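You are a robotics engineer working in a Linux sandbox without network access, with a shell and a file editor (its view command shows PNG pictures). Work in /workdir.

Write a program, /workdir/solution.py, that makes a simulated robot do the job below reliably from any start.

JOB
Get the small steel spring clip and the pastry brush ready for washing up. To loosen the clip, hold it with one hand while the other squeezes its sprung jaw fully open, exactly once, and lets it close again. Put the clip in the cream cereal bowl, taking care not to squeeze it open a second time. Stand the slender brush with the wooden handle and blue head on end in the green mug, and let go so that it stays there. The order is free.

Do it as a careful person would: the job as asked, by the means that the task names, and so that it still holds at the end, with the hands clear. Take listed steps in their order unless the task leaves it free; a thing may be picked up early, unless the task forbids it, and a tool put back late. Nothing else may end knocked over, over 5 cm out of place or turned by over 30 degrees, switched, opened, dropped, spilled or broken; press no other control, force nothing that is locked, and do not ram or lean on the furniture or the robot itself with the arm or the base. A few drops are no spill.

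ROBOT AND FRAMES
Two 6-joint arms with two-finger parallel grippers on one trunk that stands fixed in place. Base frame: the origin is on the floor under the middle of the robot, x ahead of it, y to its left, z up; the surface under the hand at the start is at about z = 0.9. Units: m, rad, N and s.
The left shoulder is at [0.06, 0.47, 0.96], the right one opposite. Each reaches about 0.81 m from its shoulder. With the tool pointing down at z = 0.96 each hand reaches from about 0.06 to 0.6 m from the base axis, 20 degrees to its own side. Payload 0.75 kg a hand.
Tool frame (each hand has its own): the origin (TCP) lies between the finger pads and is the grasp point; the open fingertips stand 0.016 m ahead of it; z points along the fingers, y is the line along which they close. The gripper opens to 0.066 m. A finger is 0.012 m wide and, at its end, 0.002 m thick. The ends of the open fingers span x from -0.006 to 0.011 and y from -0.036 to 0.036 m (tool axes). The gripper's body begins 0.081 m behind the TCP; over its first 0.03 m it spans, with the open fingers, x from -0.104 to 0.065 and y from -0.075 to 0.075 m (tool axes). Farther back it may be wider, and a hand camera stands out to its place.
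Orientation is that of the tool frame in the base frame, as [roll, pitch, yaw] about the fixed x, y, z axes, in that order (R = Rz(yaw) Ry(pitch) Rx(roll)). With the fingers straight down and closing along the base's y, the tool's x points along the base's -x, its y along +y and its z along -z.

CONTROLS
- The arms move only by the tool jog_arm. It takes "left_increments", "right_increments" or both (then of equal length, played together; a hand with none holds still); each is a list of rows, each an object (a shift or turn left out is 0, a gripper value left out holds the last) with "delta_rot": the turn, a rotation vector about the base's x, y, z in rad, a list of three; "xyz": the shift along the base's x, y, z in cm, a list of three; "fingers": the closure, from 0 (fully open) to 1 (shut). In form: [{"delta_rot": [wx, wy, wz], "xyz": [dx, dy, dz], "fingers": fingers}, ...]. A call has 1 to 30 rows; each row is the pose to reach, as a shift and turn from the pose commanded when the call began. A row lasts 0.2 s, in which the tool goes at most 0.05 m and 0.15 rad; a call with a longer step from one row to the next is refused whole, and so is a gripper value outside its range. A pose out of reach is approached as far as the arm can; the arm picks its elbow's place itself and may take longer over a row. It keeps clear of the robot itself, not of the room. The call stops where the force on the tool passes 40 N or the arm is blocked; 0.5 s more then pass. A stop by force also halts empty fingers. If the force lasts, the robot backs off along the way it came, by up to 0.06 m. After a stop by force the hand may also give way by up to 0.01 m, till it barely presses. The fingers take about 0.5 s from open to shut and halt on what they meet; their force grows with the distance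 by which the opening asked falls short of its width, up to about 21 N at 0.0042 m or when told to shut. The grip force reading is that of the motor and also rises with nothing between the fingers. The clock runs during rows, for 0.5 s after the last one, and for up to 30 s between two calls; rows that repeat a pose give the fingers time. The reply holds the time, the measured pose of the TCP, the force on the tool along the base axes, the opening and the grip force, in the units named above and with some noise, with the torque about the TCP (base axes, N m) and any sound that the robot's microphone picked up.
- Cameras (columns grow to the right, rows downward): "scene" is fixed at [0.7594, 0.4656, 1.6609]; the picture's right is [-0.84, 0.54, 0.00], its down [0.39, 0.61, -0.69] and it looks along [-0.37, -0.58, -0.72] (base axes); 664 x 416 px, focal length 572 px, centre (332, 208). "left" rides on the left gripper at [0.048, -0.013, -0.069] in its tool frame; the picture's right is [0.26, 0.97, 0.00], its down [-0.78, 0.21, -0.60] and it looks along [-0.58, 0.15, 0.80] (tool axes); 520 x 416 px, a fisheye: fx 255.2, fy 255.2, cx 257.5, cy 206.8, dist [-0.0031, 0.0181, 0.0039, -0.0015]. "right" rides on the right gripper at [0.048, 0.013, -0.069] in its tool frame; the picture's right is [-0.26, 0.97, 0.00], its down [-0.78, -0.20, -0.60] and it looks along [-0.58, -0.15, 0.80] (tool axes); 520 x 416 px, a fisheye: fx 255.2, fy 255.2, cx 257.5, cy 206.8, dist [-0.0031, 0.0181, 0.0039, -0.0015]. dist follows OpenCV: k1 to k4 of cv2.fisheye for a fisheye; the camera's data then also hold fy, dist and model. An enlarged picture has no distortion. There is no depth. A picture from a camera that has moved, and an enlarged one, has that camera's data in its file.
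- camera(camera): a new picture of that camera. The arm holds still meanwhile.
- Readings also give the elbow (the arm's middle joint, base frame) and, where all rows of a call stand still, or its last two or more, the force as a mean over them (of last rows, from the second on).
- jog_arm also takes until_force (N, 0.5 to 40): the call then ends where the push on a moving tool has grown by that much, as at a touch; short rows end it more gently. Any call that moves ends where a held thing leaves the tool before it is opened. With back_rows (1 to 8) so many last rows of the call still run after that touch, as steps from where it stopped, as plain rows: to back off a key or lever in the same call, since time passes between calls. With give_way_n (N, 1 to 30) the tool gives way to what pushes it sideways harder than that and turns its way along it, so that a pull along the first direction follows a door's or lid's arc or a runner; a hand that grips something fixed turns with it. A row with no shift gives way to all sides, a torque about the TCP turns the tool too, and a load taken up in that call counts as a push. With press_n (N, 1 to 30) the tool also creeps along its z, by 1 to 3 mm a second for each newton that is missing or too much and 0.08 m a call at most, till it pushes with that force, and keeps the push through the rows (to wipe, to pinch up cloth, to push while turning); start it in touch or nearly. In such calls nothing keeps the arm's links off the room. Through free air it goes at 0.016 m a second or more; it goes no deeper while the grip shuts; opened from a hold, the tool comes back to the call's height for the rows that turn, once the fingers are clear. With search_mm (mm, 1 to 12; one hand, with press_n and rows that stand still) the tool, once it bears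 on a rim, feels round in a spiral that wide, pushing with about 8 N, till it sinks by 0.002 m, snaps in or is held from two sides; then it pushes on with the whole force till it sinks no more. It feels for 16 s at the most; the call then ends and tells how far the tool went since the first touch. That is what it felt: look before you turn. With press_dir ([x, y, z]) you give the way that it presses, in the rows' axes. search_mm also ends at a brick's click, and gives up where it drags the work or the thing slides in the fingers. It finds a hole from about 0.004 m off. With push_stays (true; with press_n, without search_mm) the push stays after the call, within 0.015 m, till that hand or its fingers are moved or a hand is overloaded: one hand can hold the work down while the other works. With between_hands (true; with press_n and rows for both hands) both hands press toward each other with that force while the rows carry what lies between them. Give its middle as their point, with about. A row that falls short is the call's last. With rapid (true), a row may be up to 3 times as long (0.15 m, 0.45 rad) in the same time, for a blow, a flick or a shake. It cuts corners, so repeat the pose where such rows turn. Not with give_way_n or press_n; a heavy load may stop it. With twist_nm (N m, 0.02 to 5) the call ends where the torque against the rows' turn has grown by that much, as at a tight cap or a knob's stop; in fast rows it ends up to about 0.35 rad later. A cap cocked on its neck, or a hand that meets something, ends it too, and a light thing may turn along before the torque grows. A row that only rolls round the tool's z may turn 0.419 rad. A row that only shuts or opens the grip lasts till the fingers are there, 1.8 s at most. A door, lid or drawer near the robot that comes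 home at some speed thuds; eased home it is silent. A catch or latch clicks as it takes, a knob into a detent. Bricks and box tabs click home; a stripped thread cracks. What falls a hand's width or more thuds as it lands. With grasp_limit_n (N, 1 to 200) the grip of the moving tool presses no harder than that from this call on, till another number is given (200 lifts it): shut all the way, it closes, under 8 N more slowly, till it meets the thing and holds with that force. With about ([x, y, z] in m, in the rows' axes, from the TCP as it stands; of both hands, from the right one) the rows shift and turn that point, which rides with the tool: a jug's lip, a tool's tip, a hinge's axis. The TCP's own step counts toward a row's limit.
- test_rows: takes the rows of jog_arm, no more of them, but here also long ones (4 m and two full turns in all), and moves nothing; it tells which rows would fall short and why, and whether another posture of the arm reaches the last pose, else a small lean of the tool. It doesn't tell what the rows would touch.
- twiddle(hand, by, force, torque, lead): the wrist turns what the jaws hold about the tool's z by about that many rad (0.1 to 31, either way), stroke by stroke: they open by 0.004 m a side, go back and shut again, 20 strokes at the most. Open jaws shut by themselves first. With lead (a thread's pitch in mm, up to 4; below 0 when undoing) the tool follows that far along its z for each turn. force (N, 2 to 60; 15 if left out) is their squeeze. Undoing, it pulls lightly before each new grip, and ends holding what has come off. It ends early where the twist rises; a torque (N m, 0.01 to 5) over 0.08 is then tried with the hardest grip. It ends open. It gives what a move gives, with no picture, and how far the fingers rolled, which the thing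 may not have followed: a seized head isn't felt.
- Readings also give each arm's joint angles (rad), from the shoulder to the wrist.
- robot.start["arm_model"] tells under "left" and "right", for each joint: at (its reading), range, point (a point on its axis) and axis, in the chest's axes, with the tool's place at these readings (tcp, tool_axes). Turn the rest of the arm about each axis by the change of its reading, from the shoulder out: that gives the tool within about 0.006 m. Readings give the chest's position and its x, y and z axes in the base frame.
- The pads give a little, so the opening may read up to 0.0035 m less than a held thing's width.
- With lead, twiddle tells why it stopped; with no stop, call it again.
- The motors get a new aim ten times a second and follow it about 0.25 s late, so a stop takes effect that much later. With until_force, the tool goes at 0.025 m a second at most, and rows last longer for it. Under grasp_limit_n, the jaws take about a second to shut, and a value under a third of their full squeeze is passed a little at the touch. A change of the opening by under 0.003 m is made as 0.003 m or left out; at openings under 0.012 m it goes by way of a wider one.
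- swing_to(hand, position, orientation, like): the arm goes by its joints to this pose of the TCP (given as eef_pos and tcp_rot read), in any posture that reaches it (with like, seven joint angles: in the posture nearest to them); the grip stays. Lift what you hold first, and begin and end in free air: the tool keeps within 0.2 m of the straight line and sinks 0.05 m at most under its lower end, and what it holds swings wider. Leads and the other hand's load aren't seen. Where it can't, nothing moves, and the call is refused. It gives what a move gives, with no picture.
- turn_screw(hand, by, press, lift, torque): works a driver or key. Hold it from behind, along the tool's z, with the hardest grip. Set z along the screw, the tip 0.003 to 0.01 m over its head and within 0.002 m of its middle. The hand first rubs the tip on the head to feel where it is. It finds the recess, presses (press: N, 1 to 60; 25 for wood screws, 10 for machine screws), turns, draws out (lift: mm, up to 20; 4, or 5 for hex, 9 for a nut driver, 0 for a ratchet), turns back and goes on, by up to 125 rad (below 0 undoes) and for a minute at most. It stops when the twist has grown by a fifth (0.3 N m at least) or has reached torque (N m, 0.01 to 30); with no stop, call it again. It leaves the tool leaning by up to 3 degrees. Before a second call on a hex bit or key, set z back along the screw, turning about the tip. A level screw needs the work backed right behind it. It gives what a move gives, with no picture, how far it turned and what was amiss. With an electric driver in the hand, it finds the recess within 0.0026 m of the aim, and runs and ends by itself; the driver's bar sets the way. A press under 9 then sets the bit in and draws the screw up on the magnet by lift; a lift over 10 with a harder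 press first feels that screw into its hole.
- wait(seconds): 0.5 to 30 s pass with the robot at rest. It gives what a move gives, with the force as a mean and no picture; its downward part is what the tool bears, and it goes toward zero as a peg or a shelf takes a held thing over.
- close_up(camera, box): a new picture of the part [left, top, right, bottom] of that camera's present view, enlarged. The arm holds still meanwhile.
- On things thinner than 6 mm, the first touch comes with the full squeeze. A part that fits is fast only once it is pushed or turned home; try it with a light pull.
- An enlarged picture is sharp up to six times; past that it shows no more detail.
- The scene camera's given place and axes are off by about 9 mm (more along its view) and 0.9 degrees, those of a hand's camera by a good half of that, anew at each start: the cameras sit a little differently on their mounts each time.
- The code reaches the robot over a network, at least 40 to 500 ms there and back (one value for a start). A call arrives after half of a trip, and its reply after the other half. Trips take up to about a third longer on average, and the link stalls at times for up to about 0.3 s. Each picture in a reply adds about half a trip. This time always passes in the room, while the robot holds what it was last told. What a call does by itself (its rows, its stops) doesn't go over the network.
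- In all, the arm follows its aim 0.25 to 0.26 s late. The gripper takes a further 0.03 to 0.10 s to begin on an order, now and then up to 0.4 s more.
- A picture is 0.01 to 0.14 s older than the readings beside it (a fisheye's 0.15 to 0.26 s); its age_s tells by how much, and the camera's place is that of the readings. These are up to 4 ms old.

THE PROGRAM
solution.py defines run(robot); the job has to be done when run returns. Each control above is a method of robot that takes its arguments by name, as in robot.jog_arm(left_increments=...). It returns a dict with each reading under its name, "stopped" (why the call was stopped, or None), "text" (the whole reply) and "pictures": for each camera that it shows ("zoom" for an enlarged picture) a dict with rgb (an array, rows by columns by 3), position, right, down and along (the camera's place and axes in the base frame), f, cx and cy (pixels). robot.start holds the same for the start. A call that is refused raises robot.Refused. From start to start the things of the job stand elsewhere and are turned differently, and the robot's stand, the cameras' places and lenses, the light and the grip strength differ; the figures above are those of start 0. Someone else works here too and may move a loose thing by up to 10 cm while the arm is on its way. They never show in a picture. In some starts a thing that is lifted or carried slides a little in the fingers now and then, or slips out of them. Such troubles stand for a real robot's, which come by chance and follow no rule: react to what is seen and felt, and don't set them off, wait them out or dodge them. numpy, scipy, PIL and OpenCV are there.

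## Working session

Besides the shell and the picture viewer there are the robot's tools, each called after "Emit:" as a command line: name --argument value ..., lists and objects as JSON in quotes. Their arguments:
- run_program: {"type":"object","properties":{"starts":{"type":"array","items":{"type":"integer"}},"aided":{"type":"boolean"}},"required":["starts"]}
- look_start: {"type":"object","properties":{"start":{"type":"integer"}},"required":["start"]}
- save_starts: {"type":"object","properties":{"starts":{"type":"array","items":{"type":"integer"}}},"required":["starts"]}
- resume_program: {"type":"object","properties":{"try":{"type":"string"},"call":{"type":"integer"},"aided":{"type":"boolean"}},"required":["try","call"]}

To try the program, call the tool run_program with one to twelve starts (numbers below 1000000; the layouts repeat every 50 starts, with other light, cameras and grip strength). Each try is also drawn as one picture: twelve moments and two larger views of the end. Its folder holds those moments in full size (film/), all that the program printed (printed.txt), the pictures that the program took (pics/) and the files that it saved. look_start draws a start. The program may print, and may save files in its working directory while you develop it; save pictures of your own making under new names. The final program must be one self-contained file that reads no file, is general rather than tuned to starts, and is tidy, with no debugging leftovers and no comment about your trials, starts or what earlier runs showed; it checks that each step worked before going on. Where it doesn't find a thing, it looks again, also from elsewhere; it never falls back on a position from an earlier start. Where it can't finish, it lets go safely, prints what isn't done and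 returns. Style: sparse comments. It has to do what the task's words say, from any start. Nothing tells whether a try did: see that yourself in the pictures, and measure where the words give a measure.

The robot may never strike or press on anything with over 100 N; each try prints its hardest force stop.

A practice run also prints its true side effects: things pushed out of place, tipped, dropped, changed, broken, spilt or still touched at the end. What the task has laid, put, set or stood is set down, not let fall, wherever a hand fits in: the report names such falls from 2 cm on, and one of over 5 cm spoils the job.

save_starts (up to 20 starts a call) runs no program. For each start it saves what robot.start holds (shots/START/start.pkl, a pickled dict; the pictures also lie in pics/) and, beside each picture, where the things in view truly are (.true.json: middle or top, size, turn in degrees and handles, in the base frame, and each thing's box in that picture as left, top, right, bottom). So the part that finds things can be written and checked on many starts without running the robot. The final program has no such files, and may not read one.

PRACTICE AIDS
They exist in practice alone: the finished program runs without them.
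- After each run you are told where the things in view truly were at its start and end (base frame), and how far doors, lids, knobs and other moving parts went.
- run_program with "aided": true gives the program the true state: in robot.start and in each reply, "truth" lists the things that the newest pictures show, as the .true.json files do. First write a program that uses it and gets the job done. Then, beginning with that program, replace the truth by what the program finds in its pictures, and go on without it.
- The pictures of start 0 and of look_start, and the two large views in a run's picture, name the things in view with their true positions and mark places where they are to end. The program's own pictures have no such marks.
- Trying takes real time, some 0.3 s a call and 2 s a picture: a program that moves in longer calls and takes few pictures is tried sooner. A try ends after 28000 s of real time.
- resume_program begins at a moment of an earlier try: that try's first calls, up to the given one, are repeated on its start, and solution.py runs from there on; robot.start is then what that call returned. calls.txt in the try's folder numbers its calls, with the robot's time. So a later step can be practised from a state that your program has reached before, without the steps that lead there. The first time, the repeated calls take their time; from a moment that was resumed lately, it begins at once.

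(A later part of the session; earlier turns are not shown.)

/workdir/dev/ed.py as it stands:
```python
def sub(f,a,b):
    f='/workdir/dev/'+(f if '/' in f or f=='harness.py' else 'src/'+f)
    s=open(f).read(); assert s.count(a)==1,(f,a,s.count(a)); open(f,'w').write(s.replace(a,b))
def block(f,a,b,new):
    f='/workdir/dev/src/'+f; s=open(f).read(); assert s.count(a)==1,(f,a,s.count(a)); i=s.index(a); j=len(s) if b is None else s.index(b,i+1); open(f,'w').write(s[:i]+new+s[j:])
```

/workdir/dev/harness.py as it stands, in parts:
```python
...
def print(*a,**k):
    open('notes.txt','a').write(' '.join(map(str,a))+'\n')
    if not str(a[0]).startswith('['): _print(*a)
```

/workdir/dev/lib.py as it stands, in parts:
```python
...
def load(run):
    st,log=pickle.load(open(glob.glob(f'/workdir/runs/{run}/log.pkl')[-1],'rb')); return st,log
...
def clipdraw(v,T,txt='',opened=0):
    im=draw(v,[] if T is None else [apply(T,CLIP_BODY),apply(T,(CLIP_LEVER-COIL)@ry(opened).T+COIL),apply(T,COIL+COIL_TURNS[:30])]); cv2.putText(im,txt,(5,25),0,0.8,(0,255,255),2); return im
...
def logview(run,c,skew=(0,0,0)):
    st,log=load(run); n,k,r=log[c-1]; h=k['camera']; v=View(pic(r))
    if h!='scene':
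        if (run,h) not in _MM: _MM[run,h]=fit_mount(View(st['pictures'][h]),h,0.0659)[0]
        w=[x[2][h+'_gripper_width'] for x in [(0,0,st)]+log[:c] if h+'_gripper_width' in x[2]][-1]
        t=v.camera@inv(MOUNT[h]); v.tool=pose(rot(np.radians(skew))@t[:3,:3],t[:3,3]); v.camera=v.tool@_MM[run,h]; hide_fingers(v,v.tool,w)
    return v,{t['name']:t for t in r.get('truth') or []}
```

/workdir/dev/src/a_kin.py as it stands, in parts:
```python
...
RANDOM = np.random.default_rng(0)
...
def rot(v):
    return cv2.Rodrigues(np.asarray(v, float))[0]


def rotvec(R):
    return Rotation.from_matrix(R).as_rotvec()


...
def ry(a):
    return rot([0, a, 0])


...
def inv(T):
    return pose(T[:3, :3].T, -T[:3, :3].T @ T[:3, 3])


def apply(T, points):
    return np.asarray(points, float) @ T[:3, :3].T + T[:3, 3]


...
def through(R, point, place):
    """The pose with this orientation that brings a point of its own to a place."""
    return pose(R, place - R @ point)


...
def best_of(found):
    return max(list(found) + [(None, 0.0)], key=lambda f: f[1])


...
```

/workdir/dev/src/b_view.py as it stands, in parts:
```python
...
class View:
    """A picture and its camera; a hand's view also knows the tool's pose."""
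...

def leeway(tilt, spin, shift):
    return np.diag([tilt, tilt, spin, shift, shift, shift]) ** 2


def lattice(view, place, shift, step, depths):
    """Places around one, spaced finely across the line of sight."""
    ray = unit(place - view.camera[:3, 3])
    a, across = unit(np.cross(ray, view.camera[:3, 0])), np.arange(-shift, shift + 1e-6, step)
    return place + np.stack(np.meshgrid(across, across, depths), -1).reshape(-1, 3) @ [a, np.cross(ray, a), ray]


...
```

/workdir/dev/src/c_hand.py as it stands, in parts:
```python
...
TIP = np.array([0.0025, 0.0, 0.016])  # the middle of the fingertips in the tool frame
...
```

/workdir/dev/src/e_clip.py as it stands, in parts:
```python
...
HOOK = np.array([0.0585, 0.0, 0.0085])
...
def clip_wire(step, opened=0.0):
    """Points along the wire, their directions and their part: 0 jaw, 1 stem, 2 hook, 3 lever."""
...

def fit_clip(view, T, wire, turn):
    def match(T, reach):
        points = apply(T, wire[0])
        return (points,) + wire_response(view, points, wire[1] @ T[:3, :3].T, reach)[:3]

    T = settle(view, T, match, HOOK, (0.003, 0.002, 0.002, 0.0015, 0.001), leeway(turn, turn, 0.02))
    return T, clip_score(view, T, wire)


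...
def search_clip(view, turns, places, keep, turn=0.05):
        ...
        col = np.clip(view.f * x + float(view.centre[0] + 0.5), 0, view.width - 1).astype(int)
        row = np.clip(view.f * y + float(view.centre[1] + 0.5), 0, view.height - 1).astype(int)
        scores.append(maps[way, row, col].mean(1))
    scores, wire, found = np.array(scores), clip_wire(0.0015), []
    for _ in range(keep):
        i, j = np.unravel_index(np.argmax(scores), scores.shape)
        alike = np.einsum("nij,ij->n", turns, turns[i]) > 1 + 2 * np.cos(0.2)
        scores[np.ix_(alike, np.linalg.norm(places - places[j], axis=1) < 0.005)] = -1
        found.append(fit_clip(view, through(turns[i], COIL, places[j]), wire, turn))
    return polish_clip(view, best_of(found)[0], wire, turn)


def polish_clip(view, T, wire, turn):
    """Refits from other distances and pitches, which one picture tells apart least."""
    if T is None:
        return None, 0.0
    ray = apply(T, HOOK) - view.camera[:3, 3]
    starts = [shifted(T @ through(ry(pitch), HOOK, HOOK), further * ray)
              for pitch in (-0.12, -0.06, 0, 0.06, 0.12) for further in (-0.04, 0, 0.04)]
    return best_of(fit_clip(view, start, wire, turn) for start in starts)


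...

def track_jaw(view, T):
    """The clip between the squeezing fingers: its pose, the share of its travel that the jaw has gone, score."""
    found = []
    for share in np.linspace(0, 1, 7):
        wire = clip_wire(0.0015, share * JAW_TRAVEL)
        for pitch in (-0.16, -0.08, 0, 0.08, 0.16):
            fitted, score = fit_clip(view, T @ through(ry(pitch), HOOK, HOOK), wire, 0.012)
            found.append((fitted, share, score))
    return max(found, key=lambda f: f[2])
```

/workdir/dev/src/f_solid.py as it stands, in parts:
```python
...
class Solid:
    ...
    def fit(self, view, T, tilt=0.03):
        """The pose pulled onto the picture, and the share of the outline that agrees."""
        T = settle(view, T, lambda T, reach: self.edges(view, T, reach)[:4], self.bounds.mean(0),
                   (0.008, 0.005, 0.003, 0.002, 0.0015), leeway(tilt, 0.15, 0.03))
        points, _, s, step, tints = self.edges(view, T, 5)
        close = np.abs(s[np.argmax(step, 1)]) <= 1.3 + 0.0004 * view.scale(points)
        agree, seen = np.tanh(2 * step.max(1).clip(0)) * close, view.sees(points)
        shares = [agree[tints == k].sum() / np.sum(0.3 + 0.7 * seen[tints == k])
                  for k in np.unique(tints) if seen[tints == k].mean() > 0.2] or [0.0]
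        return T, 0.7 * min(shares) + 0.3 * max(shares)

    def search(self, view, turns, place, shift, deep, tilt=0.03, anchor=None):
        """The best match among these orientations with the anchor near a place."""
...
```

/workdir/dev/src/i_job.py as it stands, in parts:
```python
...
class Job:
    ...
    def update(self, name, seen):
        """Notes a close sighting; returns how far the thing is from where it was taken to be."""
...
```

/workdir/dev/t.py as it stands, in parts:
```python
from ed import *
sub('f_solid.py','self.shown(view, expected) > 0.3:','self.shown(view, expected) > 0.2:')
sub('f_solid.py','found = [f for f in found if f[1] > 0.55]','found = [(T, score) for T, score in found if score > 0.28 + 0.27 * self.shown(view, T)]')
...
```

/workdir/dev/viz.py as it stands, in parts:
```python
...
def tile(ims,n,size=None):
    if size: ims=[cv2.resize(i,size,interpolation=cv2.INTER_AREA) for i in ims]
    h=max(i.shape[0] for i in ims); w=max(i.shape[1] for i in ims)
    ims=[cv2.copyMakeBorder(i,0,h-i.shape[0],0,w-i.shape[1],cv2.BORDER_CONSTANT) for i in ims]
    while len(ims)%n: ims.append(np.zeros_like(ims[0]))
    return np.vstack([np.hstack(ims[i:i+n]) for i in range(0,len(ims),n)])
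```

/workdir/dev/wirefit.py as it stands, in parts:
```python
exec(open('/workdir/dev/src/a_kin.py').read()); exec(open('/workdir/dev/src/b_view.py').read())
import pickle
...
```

View /workdir/dev/v.png

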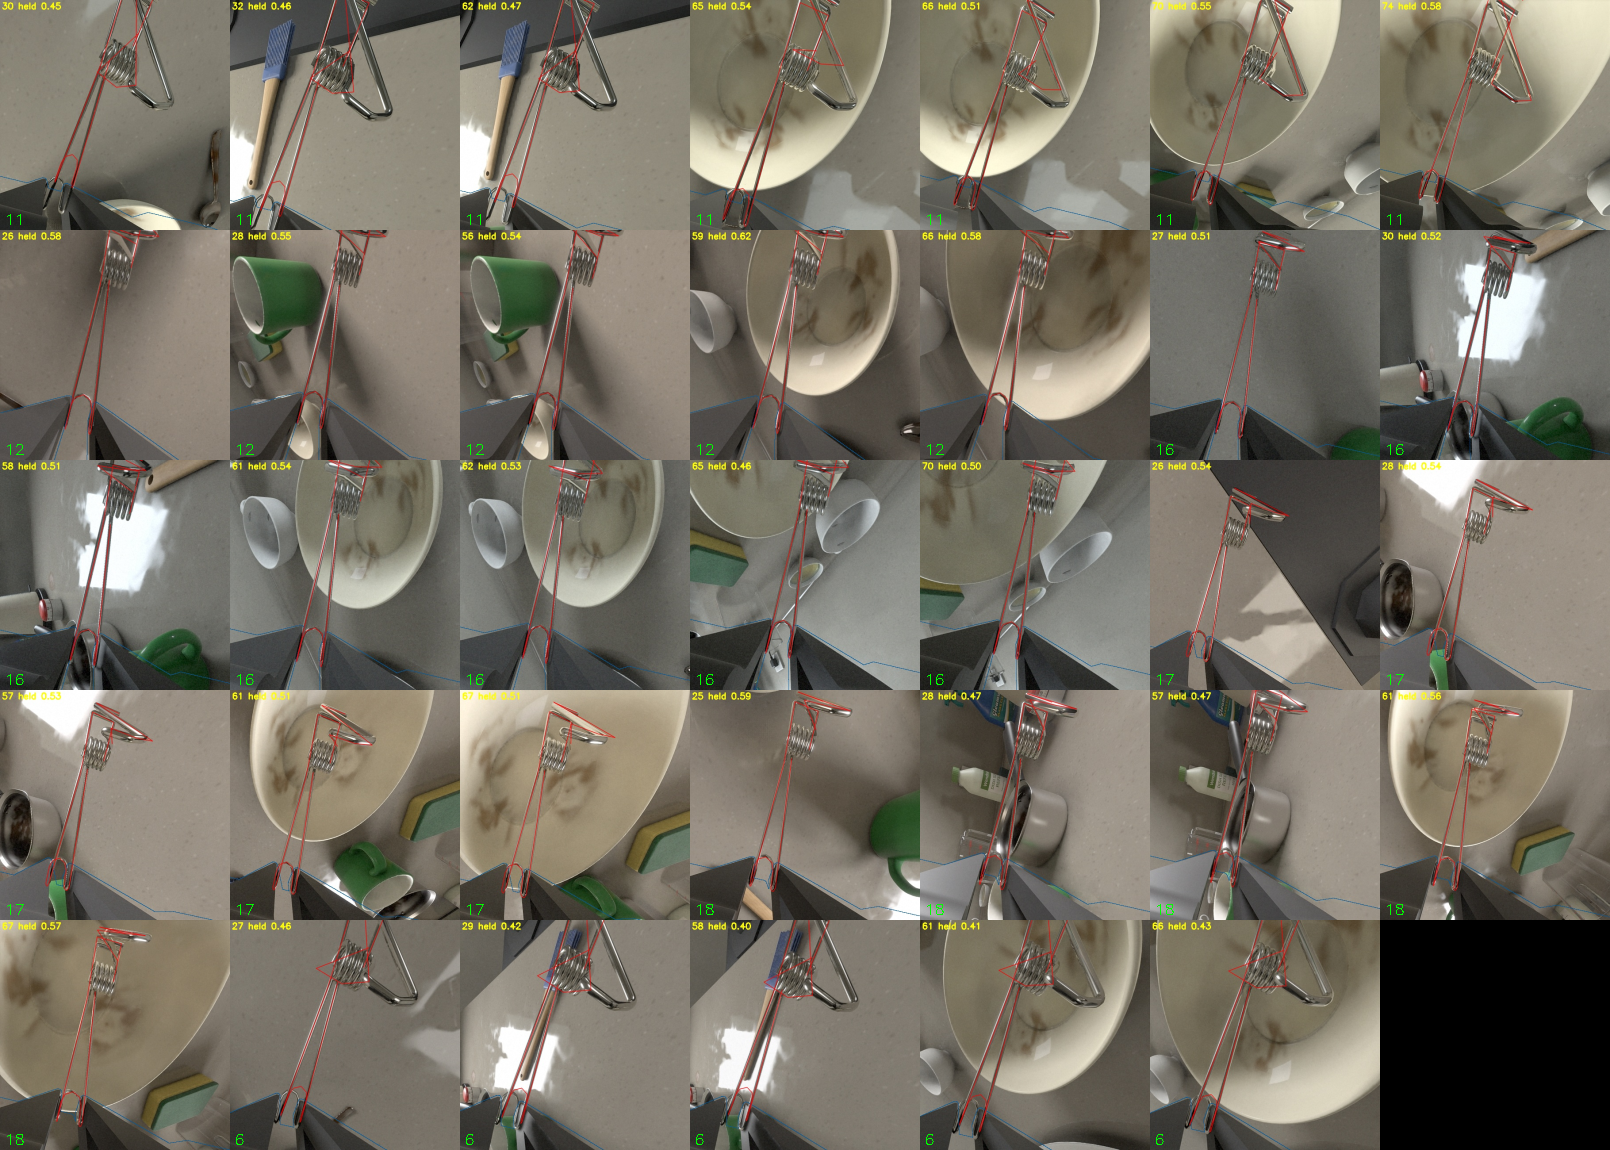

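```bash
cd /workdir/dev && rm -rf src_bak3 && cp -r src src_bak3 && cat > /tmp/e1.py <<'EOF'
from ed import *
sub('e_clip.py','def fit_clip(view, T, wire, turn):','def fit_clip(view, T, wire, freedom):')
sub('e_clip.py','0.0015, 0.001), leeway(turn, turn, 0.02))','0.0015, 0.001), freedom)')
sub('e_clip.py','places[j]), wire, turn))','places[j]), wire, leeway(turn, 0.02)))')
sub('e_clip.py','fit_clip(view, start, wire, turn)','fit_clip(view, start, wire, leeway(turn, 0.02))')
sub('e_clip.py','HOOK, HOOK), wire, 0.012)','HOOK, HOOK), wire, leeway(0.012, 0.02))')
sub('f_solid.py','leeway(tilt, 0.15, 0.03)','leeway([tilt, tilt, 0.15], 0.03)')
block('b_view.py','def leeway','def lattice','''def leeway(turn, shift):
    return np.diag(np.r_[np.ones(3) * turn, np.ones(3) * shift]) ** 2


''')
sub('e_clip.py','def track_jaw(','''def seated(grip):
    """A thing's pose in the tool frame once the pads have squared and centred it."""
    pinched, axis = apply(inv(grip), TIP / 2), grip[:3, np.argmax(np.abs(grip[1, :3]))]
    R = rot(np.cross(axis, [0, np.sign(axis[1]), 0])) @ grip[:3, :3]
    return through(R, pinched, TIP / 2)


def track_held_clip(view, grip):
    """The clip between the pads, where it can only swing and slide: its pose in the tool frame, score."""
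    wire, pinched, found = clip_wire(0.0015), apply(inv(grip), TIP / 2), []
    for swing in np.linspace(-0.45, 0.45, 13):
        for slide in ([0, 0, 0], [0.004, 0, 0], [-0.004, 0, 0], [0, 0, 0.004], [0, 0, -0.004]):
            start = through(ry(swing) @ grip[:3, :3], pinched, TIP / 2 + slide)
            T, score = fit_clip(view, start, wire, leeway(PT, PS))
            found.append((T, score - PP * np.linalg.norm(apply(T, pinched) - TIP / 2)))
    return best_of(found)


def track_jaw(''')
EOF
PYTHONPATH=. python /tmp/e1.py && cat > hc0.py <<'EOF'
from lib import *
import lib,re
K=[]
for d in sorted(glob.glob('/workdir/runs/01[1234]_*')):
    run=d.split('/')[-1]
    try: st,log=load(run)
    except Exception as e: print(run,e); continue
    ld=lib.load; lib.load=lambda r,x=(st,log):x
    for l in open(d+'/notes.txt'):
        m=re.match(r'\[(\d+) \d+s\] grip (\S+) (\S+) \[(.*)\] \[(.*)\]',l)
        if not m: continue
        c=int(m[1]); v,tr=logview(run,c); v.camera=inv(v.tool)@v.camera
        hook=np.array(m[4].split(),float)/1e3; R=rot(np.radians(np.array(m[5].split(),float)))@ry(np.pi).T
        K.append((run,c,float(m[2]),through(R,HOOK,hook),dict(v.__dict__),tr.get('wire hanging clip')))
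    lib.load=ld
pickle.dump(K,open('hc.pkl','wb')); print(len(K))
EOF
export OMP_NUM_THREADS=1 OPENBLAS_NUM_THREADS=1; python hc0.py
cat > hc.py <<'EOF'
from lib import *
import lib
lib.PT=[0.004,0.05,0.004]; lib.PS=[0.001,0.0002,0.001]; lib.PP=4
if len(sys.argv)>2: exec(sys.argv[2],lib.__dict__)
K=pickle.load(open('hc.pkl','rb')); prev=None; ims=[]; import re; S=[]
for run,c,sc,G,d,tr in K:
    if not re.search(sys.argv[1],run): continue
    v=View.__new__(View); v.__dict__.update(d)
    hook=apply(G,HOOK); coil=hook[0]<-0.03
    if coil: g=seated(G); g[1,3]-=apply(g,HOOK)[1]
    elif prev!=(run,coil): g=through(ry(np.pi-0.3),HOOK,[0.0035,0,0.005])
    else: g=seated(g); g[1,3]-=apply(g,HOOK)[1]
    prev=(run,coil); t=time.time(); T,s=track_held_clip(v,g)
    print(run,c,'%.2f->%.2f'%(sc,s),1e3*hook,np.degrees(rotvec(G[:3,:3]@ry(np.pi))),'|',1e3*apply(T,HOOK),np.degrees(rotvec(T[:3,:3]@ry(np.pi))),'%.1fs'%(time.time()-t)); g=T; S.append(s)
    im=clipdraw(v,T,'%s %d %.2f'%(run[9:],c,s)); ims.append(cv2.resize(im,None,fx=230/max(im.shape),fy=230/max(im.shape),interpolation=cv2.INTER_AREA))
print(np.mean(S),np.min(S)); cv2.imwrite('v.png',tile(ims[:42],7))
EOF
python hc.py '_start(11|6|31|17)$'
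```

```text
212
013_start31 27 0.48->0.49 [ 9.6  -0.79 -0.51] [  0.97 -23.03   1.1 ] | [ 4.26 -0.1   0.48] [ 0.01 -7.67 -0.21] 1.6s
013_start31 30 0.48->0.44 [ 7.54 -1.17 -3.85] [  0.58 -18.75  -0.24] | [ 5.22 -0.69  1.17] [  0.1  -14.41  -0.7 ] 1.5s
013_start31 62 0.48->0.29 [ 8.25 -1.46 -4.81] [  2.86 -21.92  -1.54] | [ 6.91 -0.19  4.09] [  0.03 -39.17  -0.05] 1.3s
013_start31 65 0.55->0.28 [4.86 0.49 2.28] [  1.47 -18.9   -4.18] | [ 6.64 -0.17  4.68] [ -0.02 -37.76   0.02] 1.4s
013_start31 66 0.55->0.30 [ 6.66  0.24 -1.16] [ -0.8  -20.43  -5.58] | [ 8.11 -0.35  4.9 ] [ -0.02 -39.3   -0.01] 1.5s
013_start31 70 0.49->0.24 [ 8.09 -0.67 -3.18] [ -2.44 -23.17  -5.84] | [ 4.6  -0.34  5.23] [  0.1  -34.92  -0.31] 1.4s
013_start31 76 0.52->0.24 [10.8  -0.63 -4.9 ] [ -8.09 -35.89  -8.15] | [ 3.85 -0.18  5.51] [  0.   -30.4   -0.04] 1.3s
013_start31 78 0.50->0.24 [10.4  -0.62 -5.25] [ -8.55 -34.43  -8.18] | [ 3.97 -0.17  6.37] [  0.01 -34.93  -0.05] 1.4s
013_start31 81 0.49->0.15 [10.   -0.32 -4.37] [ -8.53 -33.03 -10.32] | [2.46 0.16 4.95] [-0.01 -8.6   0.09] 1.4s
013_start31 85 0.54->0.14 [10.02 -0.39 -5.19] [ -8.22 -33.3  -11.09] | [ 1.63 -0.04  4.62] [ 0.02  1.11 -0.05] 1.6s
014_start11 30 0.45->0.36 [10.5   7.09 24.96] [-7.05  6.61  0.51] | [ 3.71  0.45 -1.72] [-0.04  2.72  0.33] 1.3s
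014_start11 32 0.46->0.38 [ 6.8   5.71 18.32] [-7.27  2.34  1.12] | [ 2.95  0.18 -4.94] [-0.08  0.63  0.18] 1.6s
014_start11 62 0.47->0.40 [ 6.51  5.66 18.66] [-7.19  0.92  0.74] | [ 1.63  0.26 -5.6 ] [-0.02 -2.42  0.33] 1.5s
014_start11 65 0.54->0.42 [5.57 0.79 0.98] [ -4.36 -11.55   3.79] | [ 1.56  0.21 -5.94] [-0.08 -3.97  0.39] 1.5s
014_start11 66 0.51->0.45 [3.5  0.85 1.62] [-1.64 -8.97  3.68] | [ 1.13  0.21 -6.73] [-0.07 -4.52  0.49] 1.3s
014_start11 70 0.55->0.43 [3.07 0.23 1.29] [ 1.04 -5.58  3.43] | [ 1.64  0.1  -6.44] [-0.06 -2.9   0.26] 1.3s
014_start11 74 0.58->0.42 [3.56 0.42 3.37] [ 4.2  -3.6   3.52] | [ 0.37 -0.04 -9.27] [-0.1  -5.1   0.19] 1.3s
014_start17 26 0.54->0.52 [ 4.75 -0.53  4.33] [  2.03 -23.48   1.99] | [4.14 0.51 5.82] [ -0.19 -22.15   0.68] 1.2s
014_start17 28 0.54->0.51 [ 4.44 -0.54  4.45] [  2.69 -23.41   2.55] | [4.03 0.32 4.98] [ -0.15 -22.57   0.56] 1.3s
014_start17 57 0.53->0.51 [ 4.13 -0.62  4.04] [  3.02 -21.84   2.23] | [4.64 0.28 6.9 ] [ -0.08 -20.39   0.46] 1.2s
014_start17 61 0.51->0.50 [3.38 0.29 5.96] [  1.59 -20.5    1.1 ] | [ 3.96 -0.04  3.62] [ -0.03 -20.41   0.13] 1.2s
014_start17 67 0.51->0.49 [ 4.76 -0.82  2.55] [  2.76 -21.27   1.63] | [3.77 0.01 3.77] [ -0.05 -20.32   0.23] 1.4s
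014_start31 26 0.53->0.50 [ 6.85 -0.09 -2.25] [ -1.7  -14.67   0.8 ] | [5.21 0.25 0.05] [ -0.03 -11.89   0.46] 1.6s
014_start31 29 0.49->0.49 [ 5.98 -0.06  0.05] [ -1.8  -18.38   0.24] | [ 6.11 -0.02  0.15] [ -0.06 -21.18   0.07] 1.3s
014_start31 60 0.33->0.22 [12.31 -1.17 26.74] [ -4.32 -17.04  -0.65] | [ 7.25 -0.32  2.01] [  0.07 -34.44  -0.22] 1.4s
014_start31 63 0.49->0.21 [18.07 -1.59 20.12] [ -3.21 -16.28  -3.37] | [ 7.79 -0.46  1.85] [  0.06 -34.17  -0.23] 1.8s
014_start31 64 0.48->0.23 [18.61 -1.4  24.28] [ -1.84 -12.15  -4.74] | [ 6.73 -0.48  2.89] [  0.04 -33.19  -0.21] 1.8s
014_start31 67 0.51->0.17 [13.89 -1.66  7.81] [ -1.25 -15.66  -5.36] | [ 3.36 -0.27  5.8 ] [  0.04 -20.02  -0.22] 1.9s
014_start31 68 0.52->0.22 [14.02 -1.71  7.62] [ -1.18 -17.08  -5.68] | [ 3.64 -0.13  6.85] [ -0.02 -29.27   0.  ] 1.6s
014_start31 71 0.53->0.23 [17.18 -2.15 15.91] [ -0.83 -16.41  -5.83] | [ 3.23 -0.15 10.92] [  0.01 -29.48  -0.11] 1.5s
014_start31 72 0.52->0.23 [19.53 -2.55 19.69] [ -0.46 -17.63  -5.78] | [ 2.88 -0.17 11.12] [  0.02 -28.03  -0.1 ] 1.6s
014_start31 75 0.50->0.17 [15.39 -1.41 17.  ] [  0.02 -16.68  -5.64] | [ 2.98  0.33 11.19] [ -0.07 -36.15   0.17] 1.7s
014_start31 82 0.50->0.17 [15.58 -1.43 19.74] [  0.77 -19.84  -5.36] | [ 5.62  0.35 10.86] [ -0.15 -42.82   0.24] 1.5s
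014_start6 27 0.46->0.46 [ 4.82  3.2  11.06] [-13.64  -3.82   1.3 ] | [4.01 0.6  2.44] [0.01 1.39 0.45] 1.3s
014_start6 29 0.42->0.43 [ 5.2   3.3  10.82] [-12.16  -1.71   0.65] | [3.97 0.47 1.36] [-0.07  1.42  0.28] 1.5s
014_start6 58 0.40->0.40 [ 5.35  4.07 13.88] [-11.52  -0.9    0.61] | [3.88 0.6  2.61] [-0.03  1.54  0.35] 1.5s
014_start6 61 0.41->0.37 [ 4.65  3.47 11.38] [-12.05  -2.25   0.86] | [4.39 0.38 1.37] [-0.01  3.65  0.26] 1.7s
014_start6 66 0.43->0.40 [3.87 2.58 7.47] [-12.13  -2.51   0.96] | [4.75 0.3  0.25] [0.03 1.84 0.33] 1.6s
0.34455833753849835 0.1399902383685161
```

View /workdir/dev/v.png

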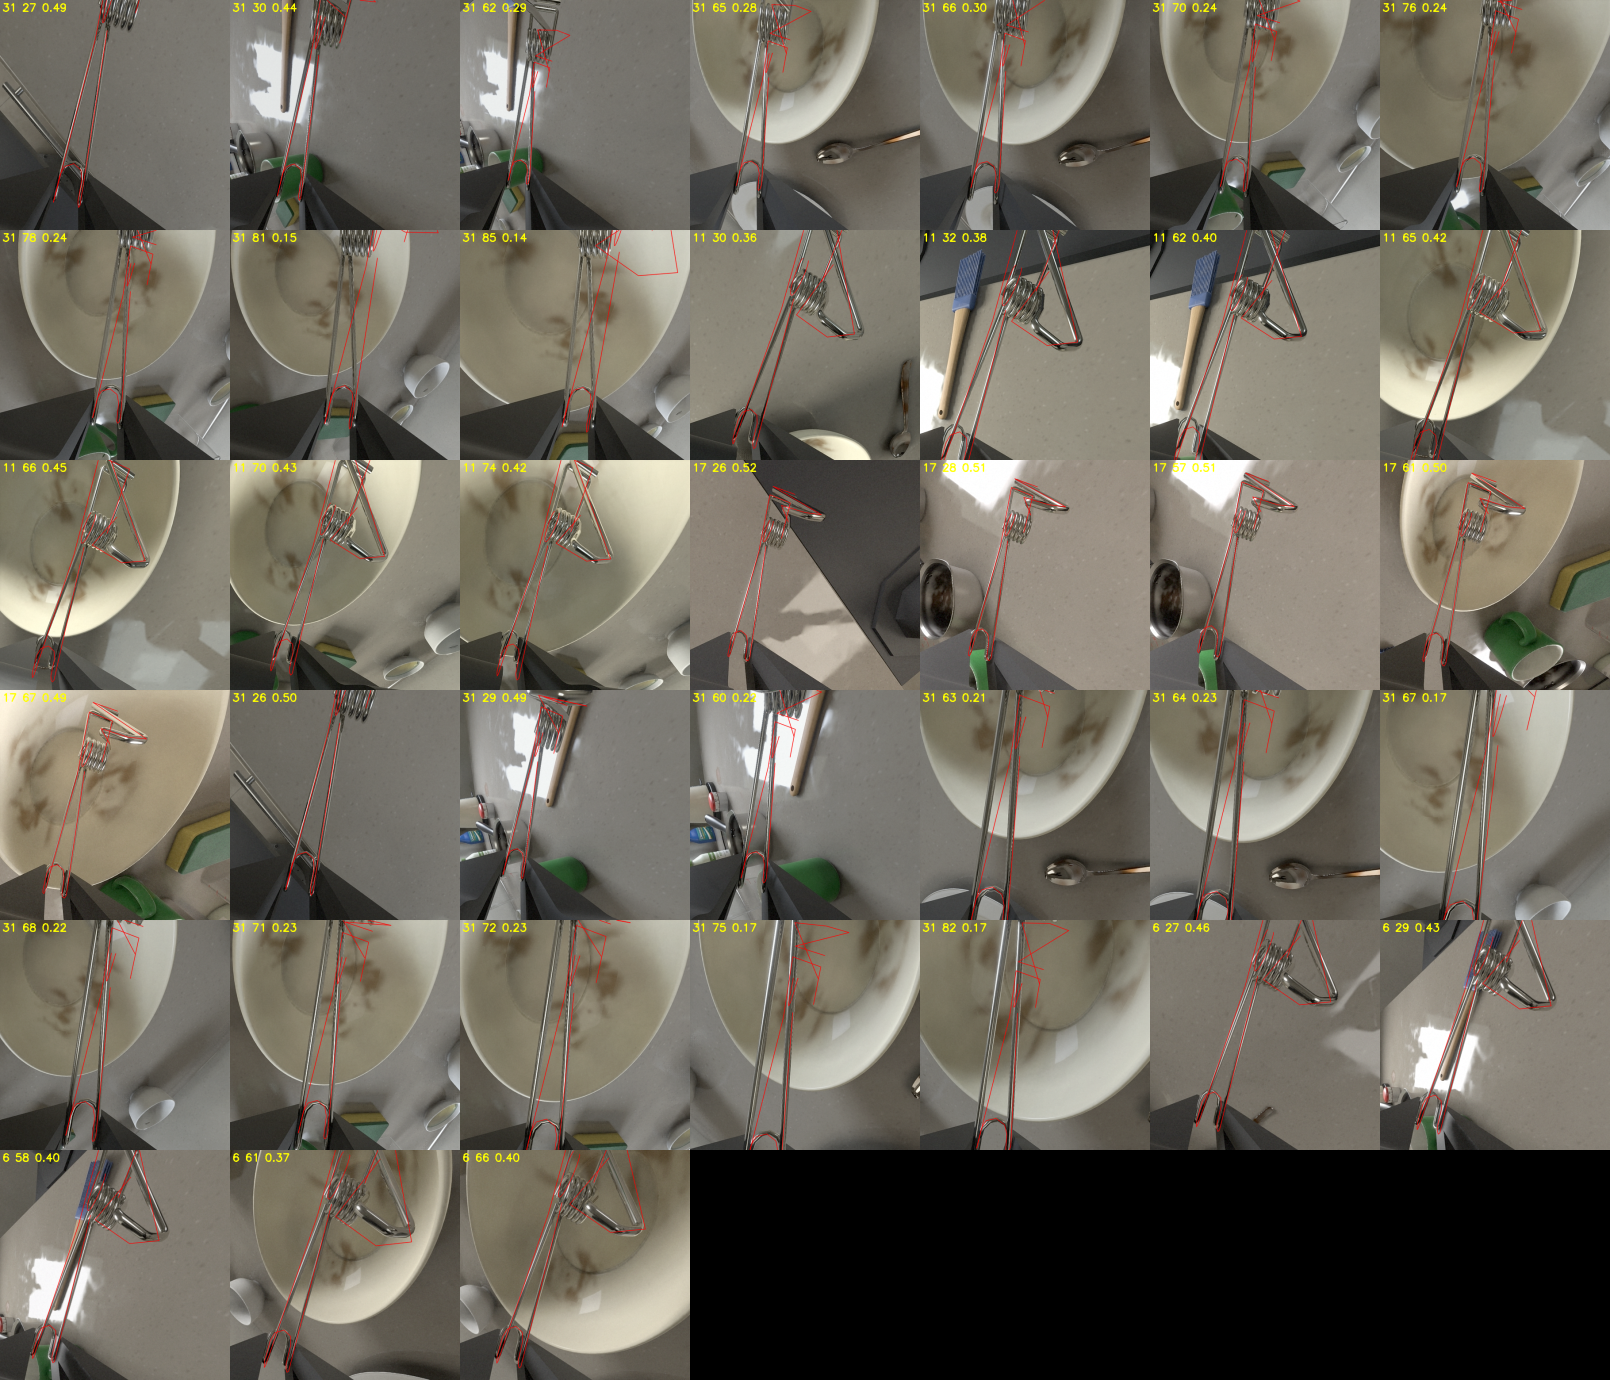

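```bash
cd /workdir/dev && cat > /tmp/e1.py <<'EOF'
from ed import *
block('e_clip.py','def track_held_clip','def track_jaw(','''def track_held_clip(view, grip):
    """The clip between the pads, where it swings easily but hardly slides: its pose in the tool frame, score."""
    def fit(T, turn, slide):
        start = through(rot(turn) @ T[:3, :3], pinched, apply(T, pinched) + slide)
        T, score = fit_clip(view, start, wire, leeway(PT, PS))
        return T, score - PP * np.linalg.norm(apply(T, pinched) - TIP / 2) - PR * np.sort(np.abs(T[1, :3]))[1]

    wire, pinched = clip_wire(0.0015), apply(inv(grip), TIP / 2)
    found = [fit(grip, [0, swing, yaw], 0) for swing in np.linspace(-0.45, 0.45, 13) for yaw in np.linspace(-0.14, 0.14, 5)]
    for _ in range(70):
        found.append(fit(best_of(found)[0], RANDOM.normal(0, [0.03, 0.05, 0.02]), RANDOM.normal(0, [0.002, 0.0005, 0.003])))
    return best_of(found)


''')
EOF
PYTHONPATH=. python /tmp/e1.py; export OMP_NUM_THREADS=1 OPENBLAS_NUM_THREADS=1; python hc.py '_start(11|6|31|17)$' 'PT=[0.015,0.05,0.02];PS=[0.001,0.0003,0.001];PP=4;PR=0.15'
```

```text
013_start31 27 0.48->0.50 [ 9.6  -0.79 -0.51] [  0.97 -23.03   1.1 ] | [4.12 0.01 3.92] [-0.06 -6.45 -0.12] 3.3s
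013_start31 30 0.48->0.50 [ 7.54 -1.17 -3.85] [  0.58 -18.75  -0.24] | [4.99 0.57 1.74] [-2.96 -7.03 -3.66] 3.2s
013_start31 62 0.48->0.51 [ 8.25 -1.46 -4.81] [  2.86 -21.92  -1.54] | [ 5.28 -0.14  0.93] [ -3.49 -19.3   -6.14] 2.8s
013_start31 65 0.55->0.53 [4.86 0.49 2.28] [  1.47 -18.9   -4.18] | [ 6.73  0.25 -0.6 ] [ -3.77 -21.36  -6.78] 3.2s
013_start31 66 0.55->0.52 [ 6.66  0.24 -1.16] [ -0.8  -20.43  -5.58] | [6.54 0.13 0.01] [ -2.81 -20.75  -6.35] 3.6s
013_start31 70 0.49->0.47 [ 8.09 -0.67 -3.18] [ -2.44 -23.17  -5.84] | [5.64 0.06 0.46] [ -2.81 -17.97  -6.47] 3.4s
013_start31 76 0.52->0.48 [10.8  -0.63 -4.9 ] [ -8.09 -35.89  -8.15] | [ 7.31 -0.61 -0.4 ] [ -2.49 -23.43  -5.74] 3.3s
013_start31 78 0.50->0.45 [10.4  -0.62 -5.25] [ -8.55 -34.43  -8.18] | [ 6.61 -0.17 -1.42] [ -2.38 -20.28  -6.34] 3.5s
013_start31 81 0.49->0.47 [10.   -0.32 -4.37] [ -8.53 -33.03 -10.32] | [ 7.91  0.17 -2.55] [ -5.29 -25.72 -10.96] 3.6s
013_start31 85 0.54->0.50 [10.02 -0.39 -5.19] [ -8.22 -33.3  -11.09] | [ 9.15 -0.34 -3.64] [ -5.37 -31.52 -10.51] 3.5s
014_start11 30 0.45->0.62 [10.5   7.09 24.96] [-7.05  6.61  0.51] | [ 1.68 -0.18 -0.98] [ 4.32 -4.42  4.87] 2.7s
014_start11 32 0.46->0.60 [ 6.8   5.71 18.32] [-7.27  2.34  1.12] | [ 1.84 -0.29 -1.61] [ 3.65 -3.67  4.32] 3.1s
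014_start11 62 0.47->0.58 [ 6.51  5.66 18.66] [-7.19  0.92  0.74] | [ 1.84 -0.08 -0.75] [ 4.32 -6.4   4.38] 2.8s
014_start11 65 0.54->0.59 [5.57 0.79 0.98] [ -4.36 -11.55   3.79] | [ 1.65 -0.09 -1.07] [ 4.89 -6.29  4.26] 2.8s
014_start11 66 0.51->0.59 [3.5  0.85 1.62] [-1.64 -8.97  3.68] | [ 1.77 -0.   -0.96] [ 3.89 -6.27  4.1 ] 2.5s
014_start11 70 0.55->0.54 [3.07 0.23 1.29] [ 1.04 -5.58  3.43] | [ 1.71 -0.57 -1.37] [ 5.2  -6.26  4.57] 2.6s
014_start11 74 0.58->0.57 [3.56 0.42 3.37] [ 4.2  -3.6   3.52] | [ 1.65 -0.21 -1.31] [ 4.42 -5.95  4.05] 2.6s
014_start17 26 0.54->0.53 [ 4.75 -0.53  4.33] [  2.03 -23.48   1.99] | [ 4.66 -0.13  5.76] [  1.96 -23.15   2.51] 2.5s
014_start17 28 0.54->0.54 [ 4.44 -0.54  4.45] [  2.69 -23.41   2.55] | [ 4.37 -0.01  4.79] [  1.24 -23.27   1.9 ] 2.6s
014_start17 57 0.53->0.53 [ 4.13 -0.62  4.04] [  3.02 -21.84   2.23] | [ 4.23 -0.12  4.88] [  0.09 -20.78   0.87] 3.0s
014_start17 61 0.51->0.51 [3.38 0.29 5.96] [  1.59 -20.5    1.1 ] | [ 4.07 -0.05  4.5 ] [  0.52 -20.44   0.55] 2.9s
014_start17 67 0.51->0.49 [ 4.76 -0.82  2.55] [  2.76 -21.27   1.63] | [ 5.15 -0.58  3.47] [  4.48 -21.94   2.11] 2.9s
014_start31 26 0.53->0.49 [ 6.85 -0.09 -2.25] [ -1.7  -14.67   0.8 ] | [4.94 0.11 0.36] [-1.06 -7.8   0.55] 3.4s
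014_start31 29 0.49->0.49 [ 5.98 -0.06  0.05] [ -1.8  -18.38   0.24] | [6.4  0.02 1.04] [ -0.44 -21.14  -0.01] 2.8s
014_start31 60 0.33->0.45 [12.31 -1.17 26.74] [ -4.32 -17.04  -0.65] | [ 6.11  0.59 -0.39] [ -0.48 -11.4   -6.93] 3.1s
014_start31 63 0.49->0.43 [18.07 -1.59 20.12] [ -3.21 -16.28  -3.37] | [ 5.55  0.33 -1.26] [-4.68 -3.98 -6.88] 4.4s
014_start31 64 0.48->0.48 [18.61 -1.4  24.28] [ -1.84 -12.15  -4.74] | [ 5.21 -0.39 -2.88] [ 1.51 -6.69 -5.35] 4.6s
014_start31 67 0.51->0.48 [13.89 -1.66  7.81] [ -1.25 -15.66  -5.36] | [ 5.87 -0.64 -4.38] [ 0.55 -7.73 -5.42] 5.0s
014_start31 68 0.52->0.45 [14.02 -1.71  7.62] [ -1.18 -17.08  -5.68] | [ 5.94 -0.04 -3.3 ] [-5.21 -5.34 -6.78] 4.2s
014_start31 71 0.53->0.44 [17.18 -2.15 15.91] [ -0.83 -16.41  -5.83] | [ 7.08 -0.96 -3.33] [ -0.96 -12.76  -5.31] 4.1s
014_start31 72 0.52->0.49 [19.53 -2.55 19.69] [ -0.46 -17.63  -5.78] | [ 4.77 -1.03 -5.77] [ 4.98 -7.97 -4.37] 4.8s
014_start31 75 0.50->0.48 [15.39 -1.41 17.  ] [  0.02 -16.68  -5.64] | [ 3.58 -0.05 -5.25] [-0.26 -2.07 -6.01] 5.2s
014_start31 82 0.50->0.46 [15.58 -1.43 19.74] [  0.77 -19.84  -5.36] | [ 6.01 -0.32 -4.75] [  2.29 -10.82  -5.7 ] 4.8s
014_start6 27 0.46->0.63 [ 4.82  3.2  11.06] [-13.64  -3.82   1.3 ] | [3.7  0.27 5.9 ] [ 7.01 -3.73  4.44] 2.8s
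014_start6 29 0.42->0.52 [ 5.2   3.3  10.82] [-12.16  -1.71   0.65] | [3.95 0.38 4.41] [ 0.94 -4.25  3.55] 2.9s
014_start6 58 0.40->0.54 [ 5.35  4.07 13.88] [-11.52  -0.9    0.61] | [3.52 0.4  5.29] [ 5.26 -4.3   4.69] 2.8s
014_start6 61 0.41->0.55 [ 4.65  3.47 11.38] [-12.05  -2.25   0.86] | [3.58 0.49 6.37] [ 6.55 -5.6   5.37] 3.0s
014_start6 66 0.43->0.57 [3.87 2.58 7.47] [-12.13  -2.51   0.96] | [3.41 0.6  5.42] [ 3.2  -4.46  4.39] 2.8s
0.5151055004627745 0.4343305607935253
```

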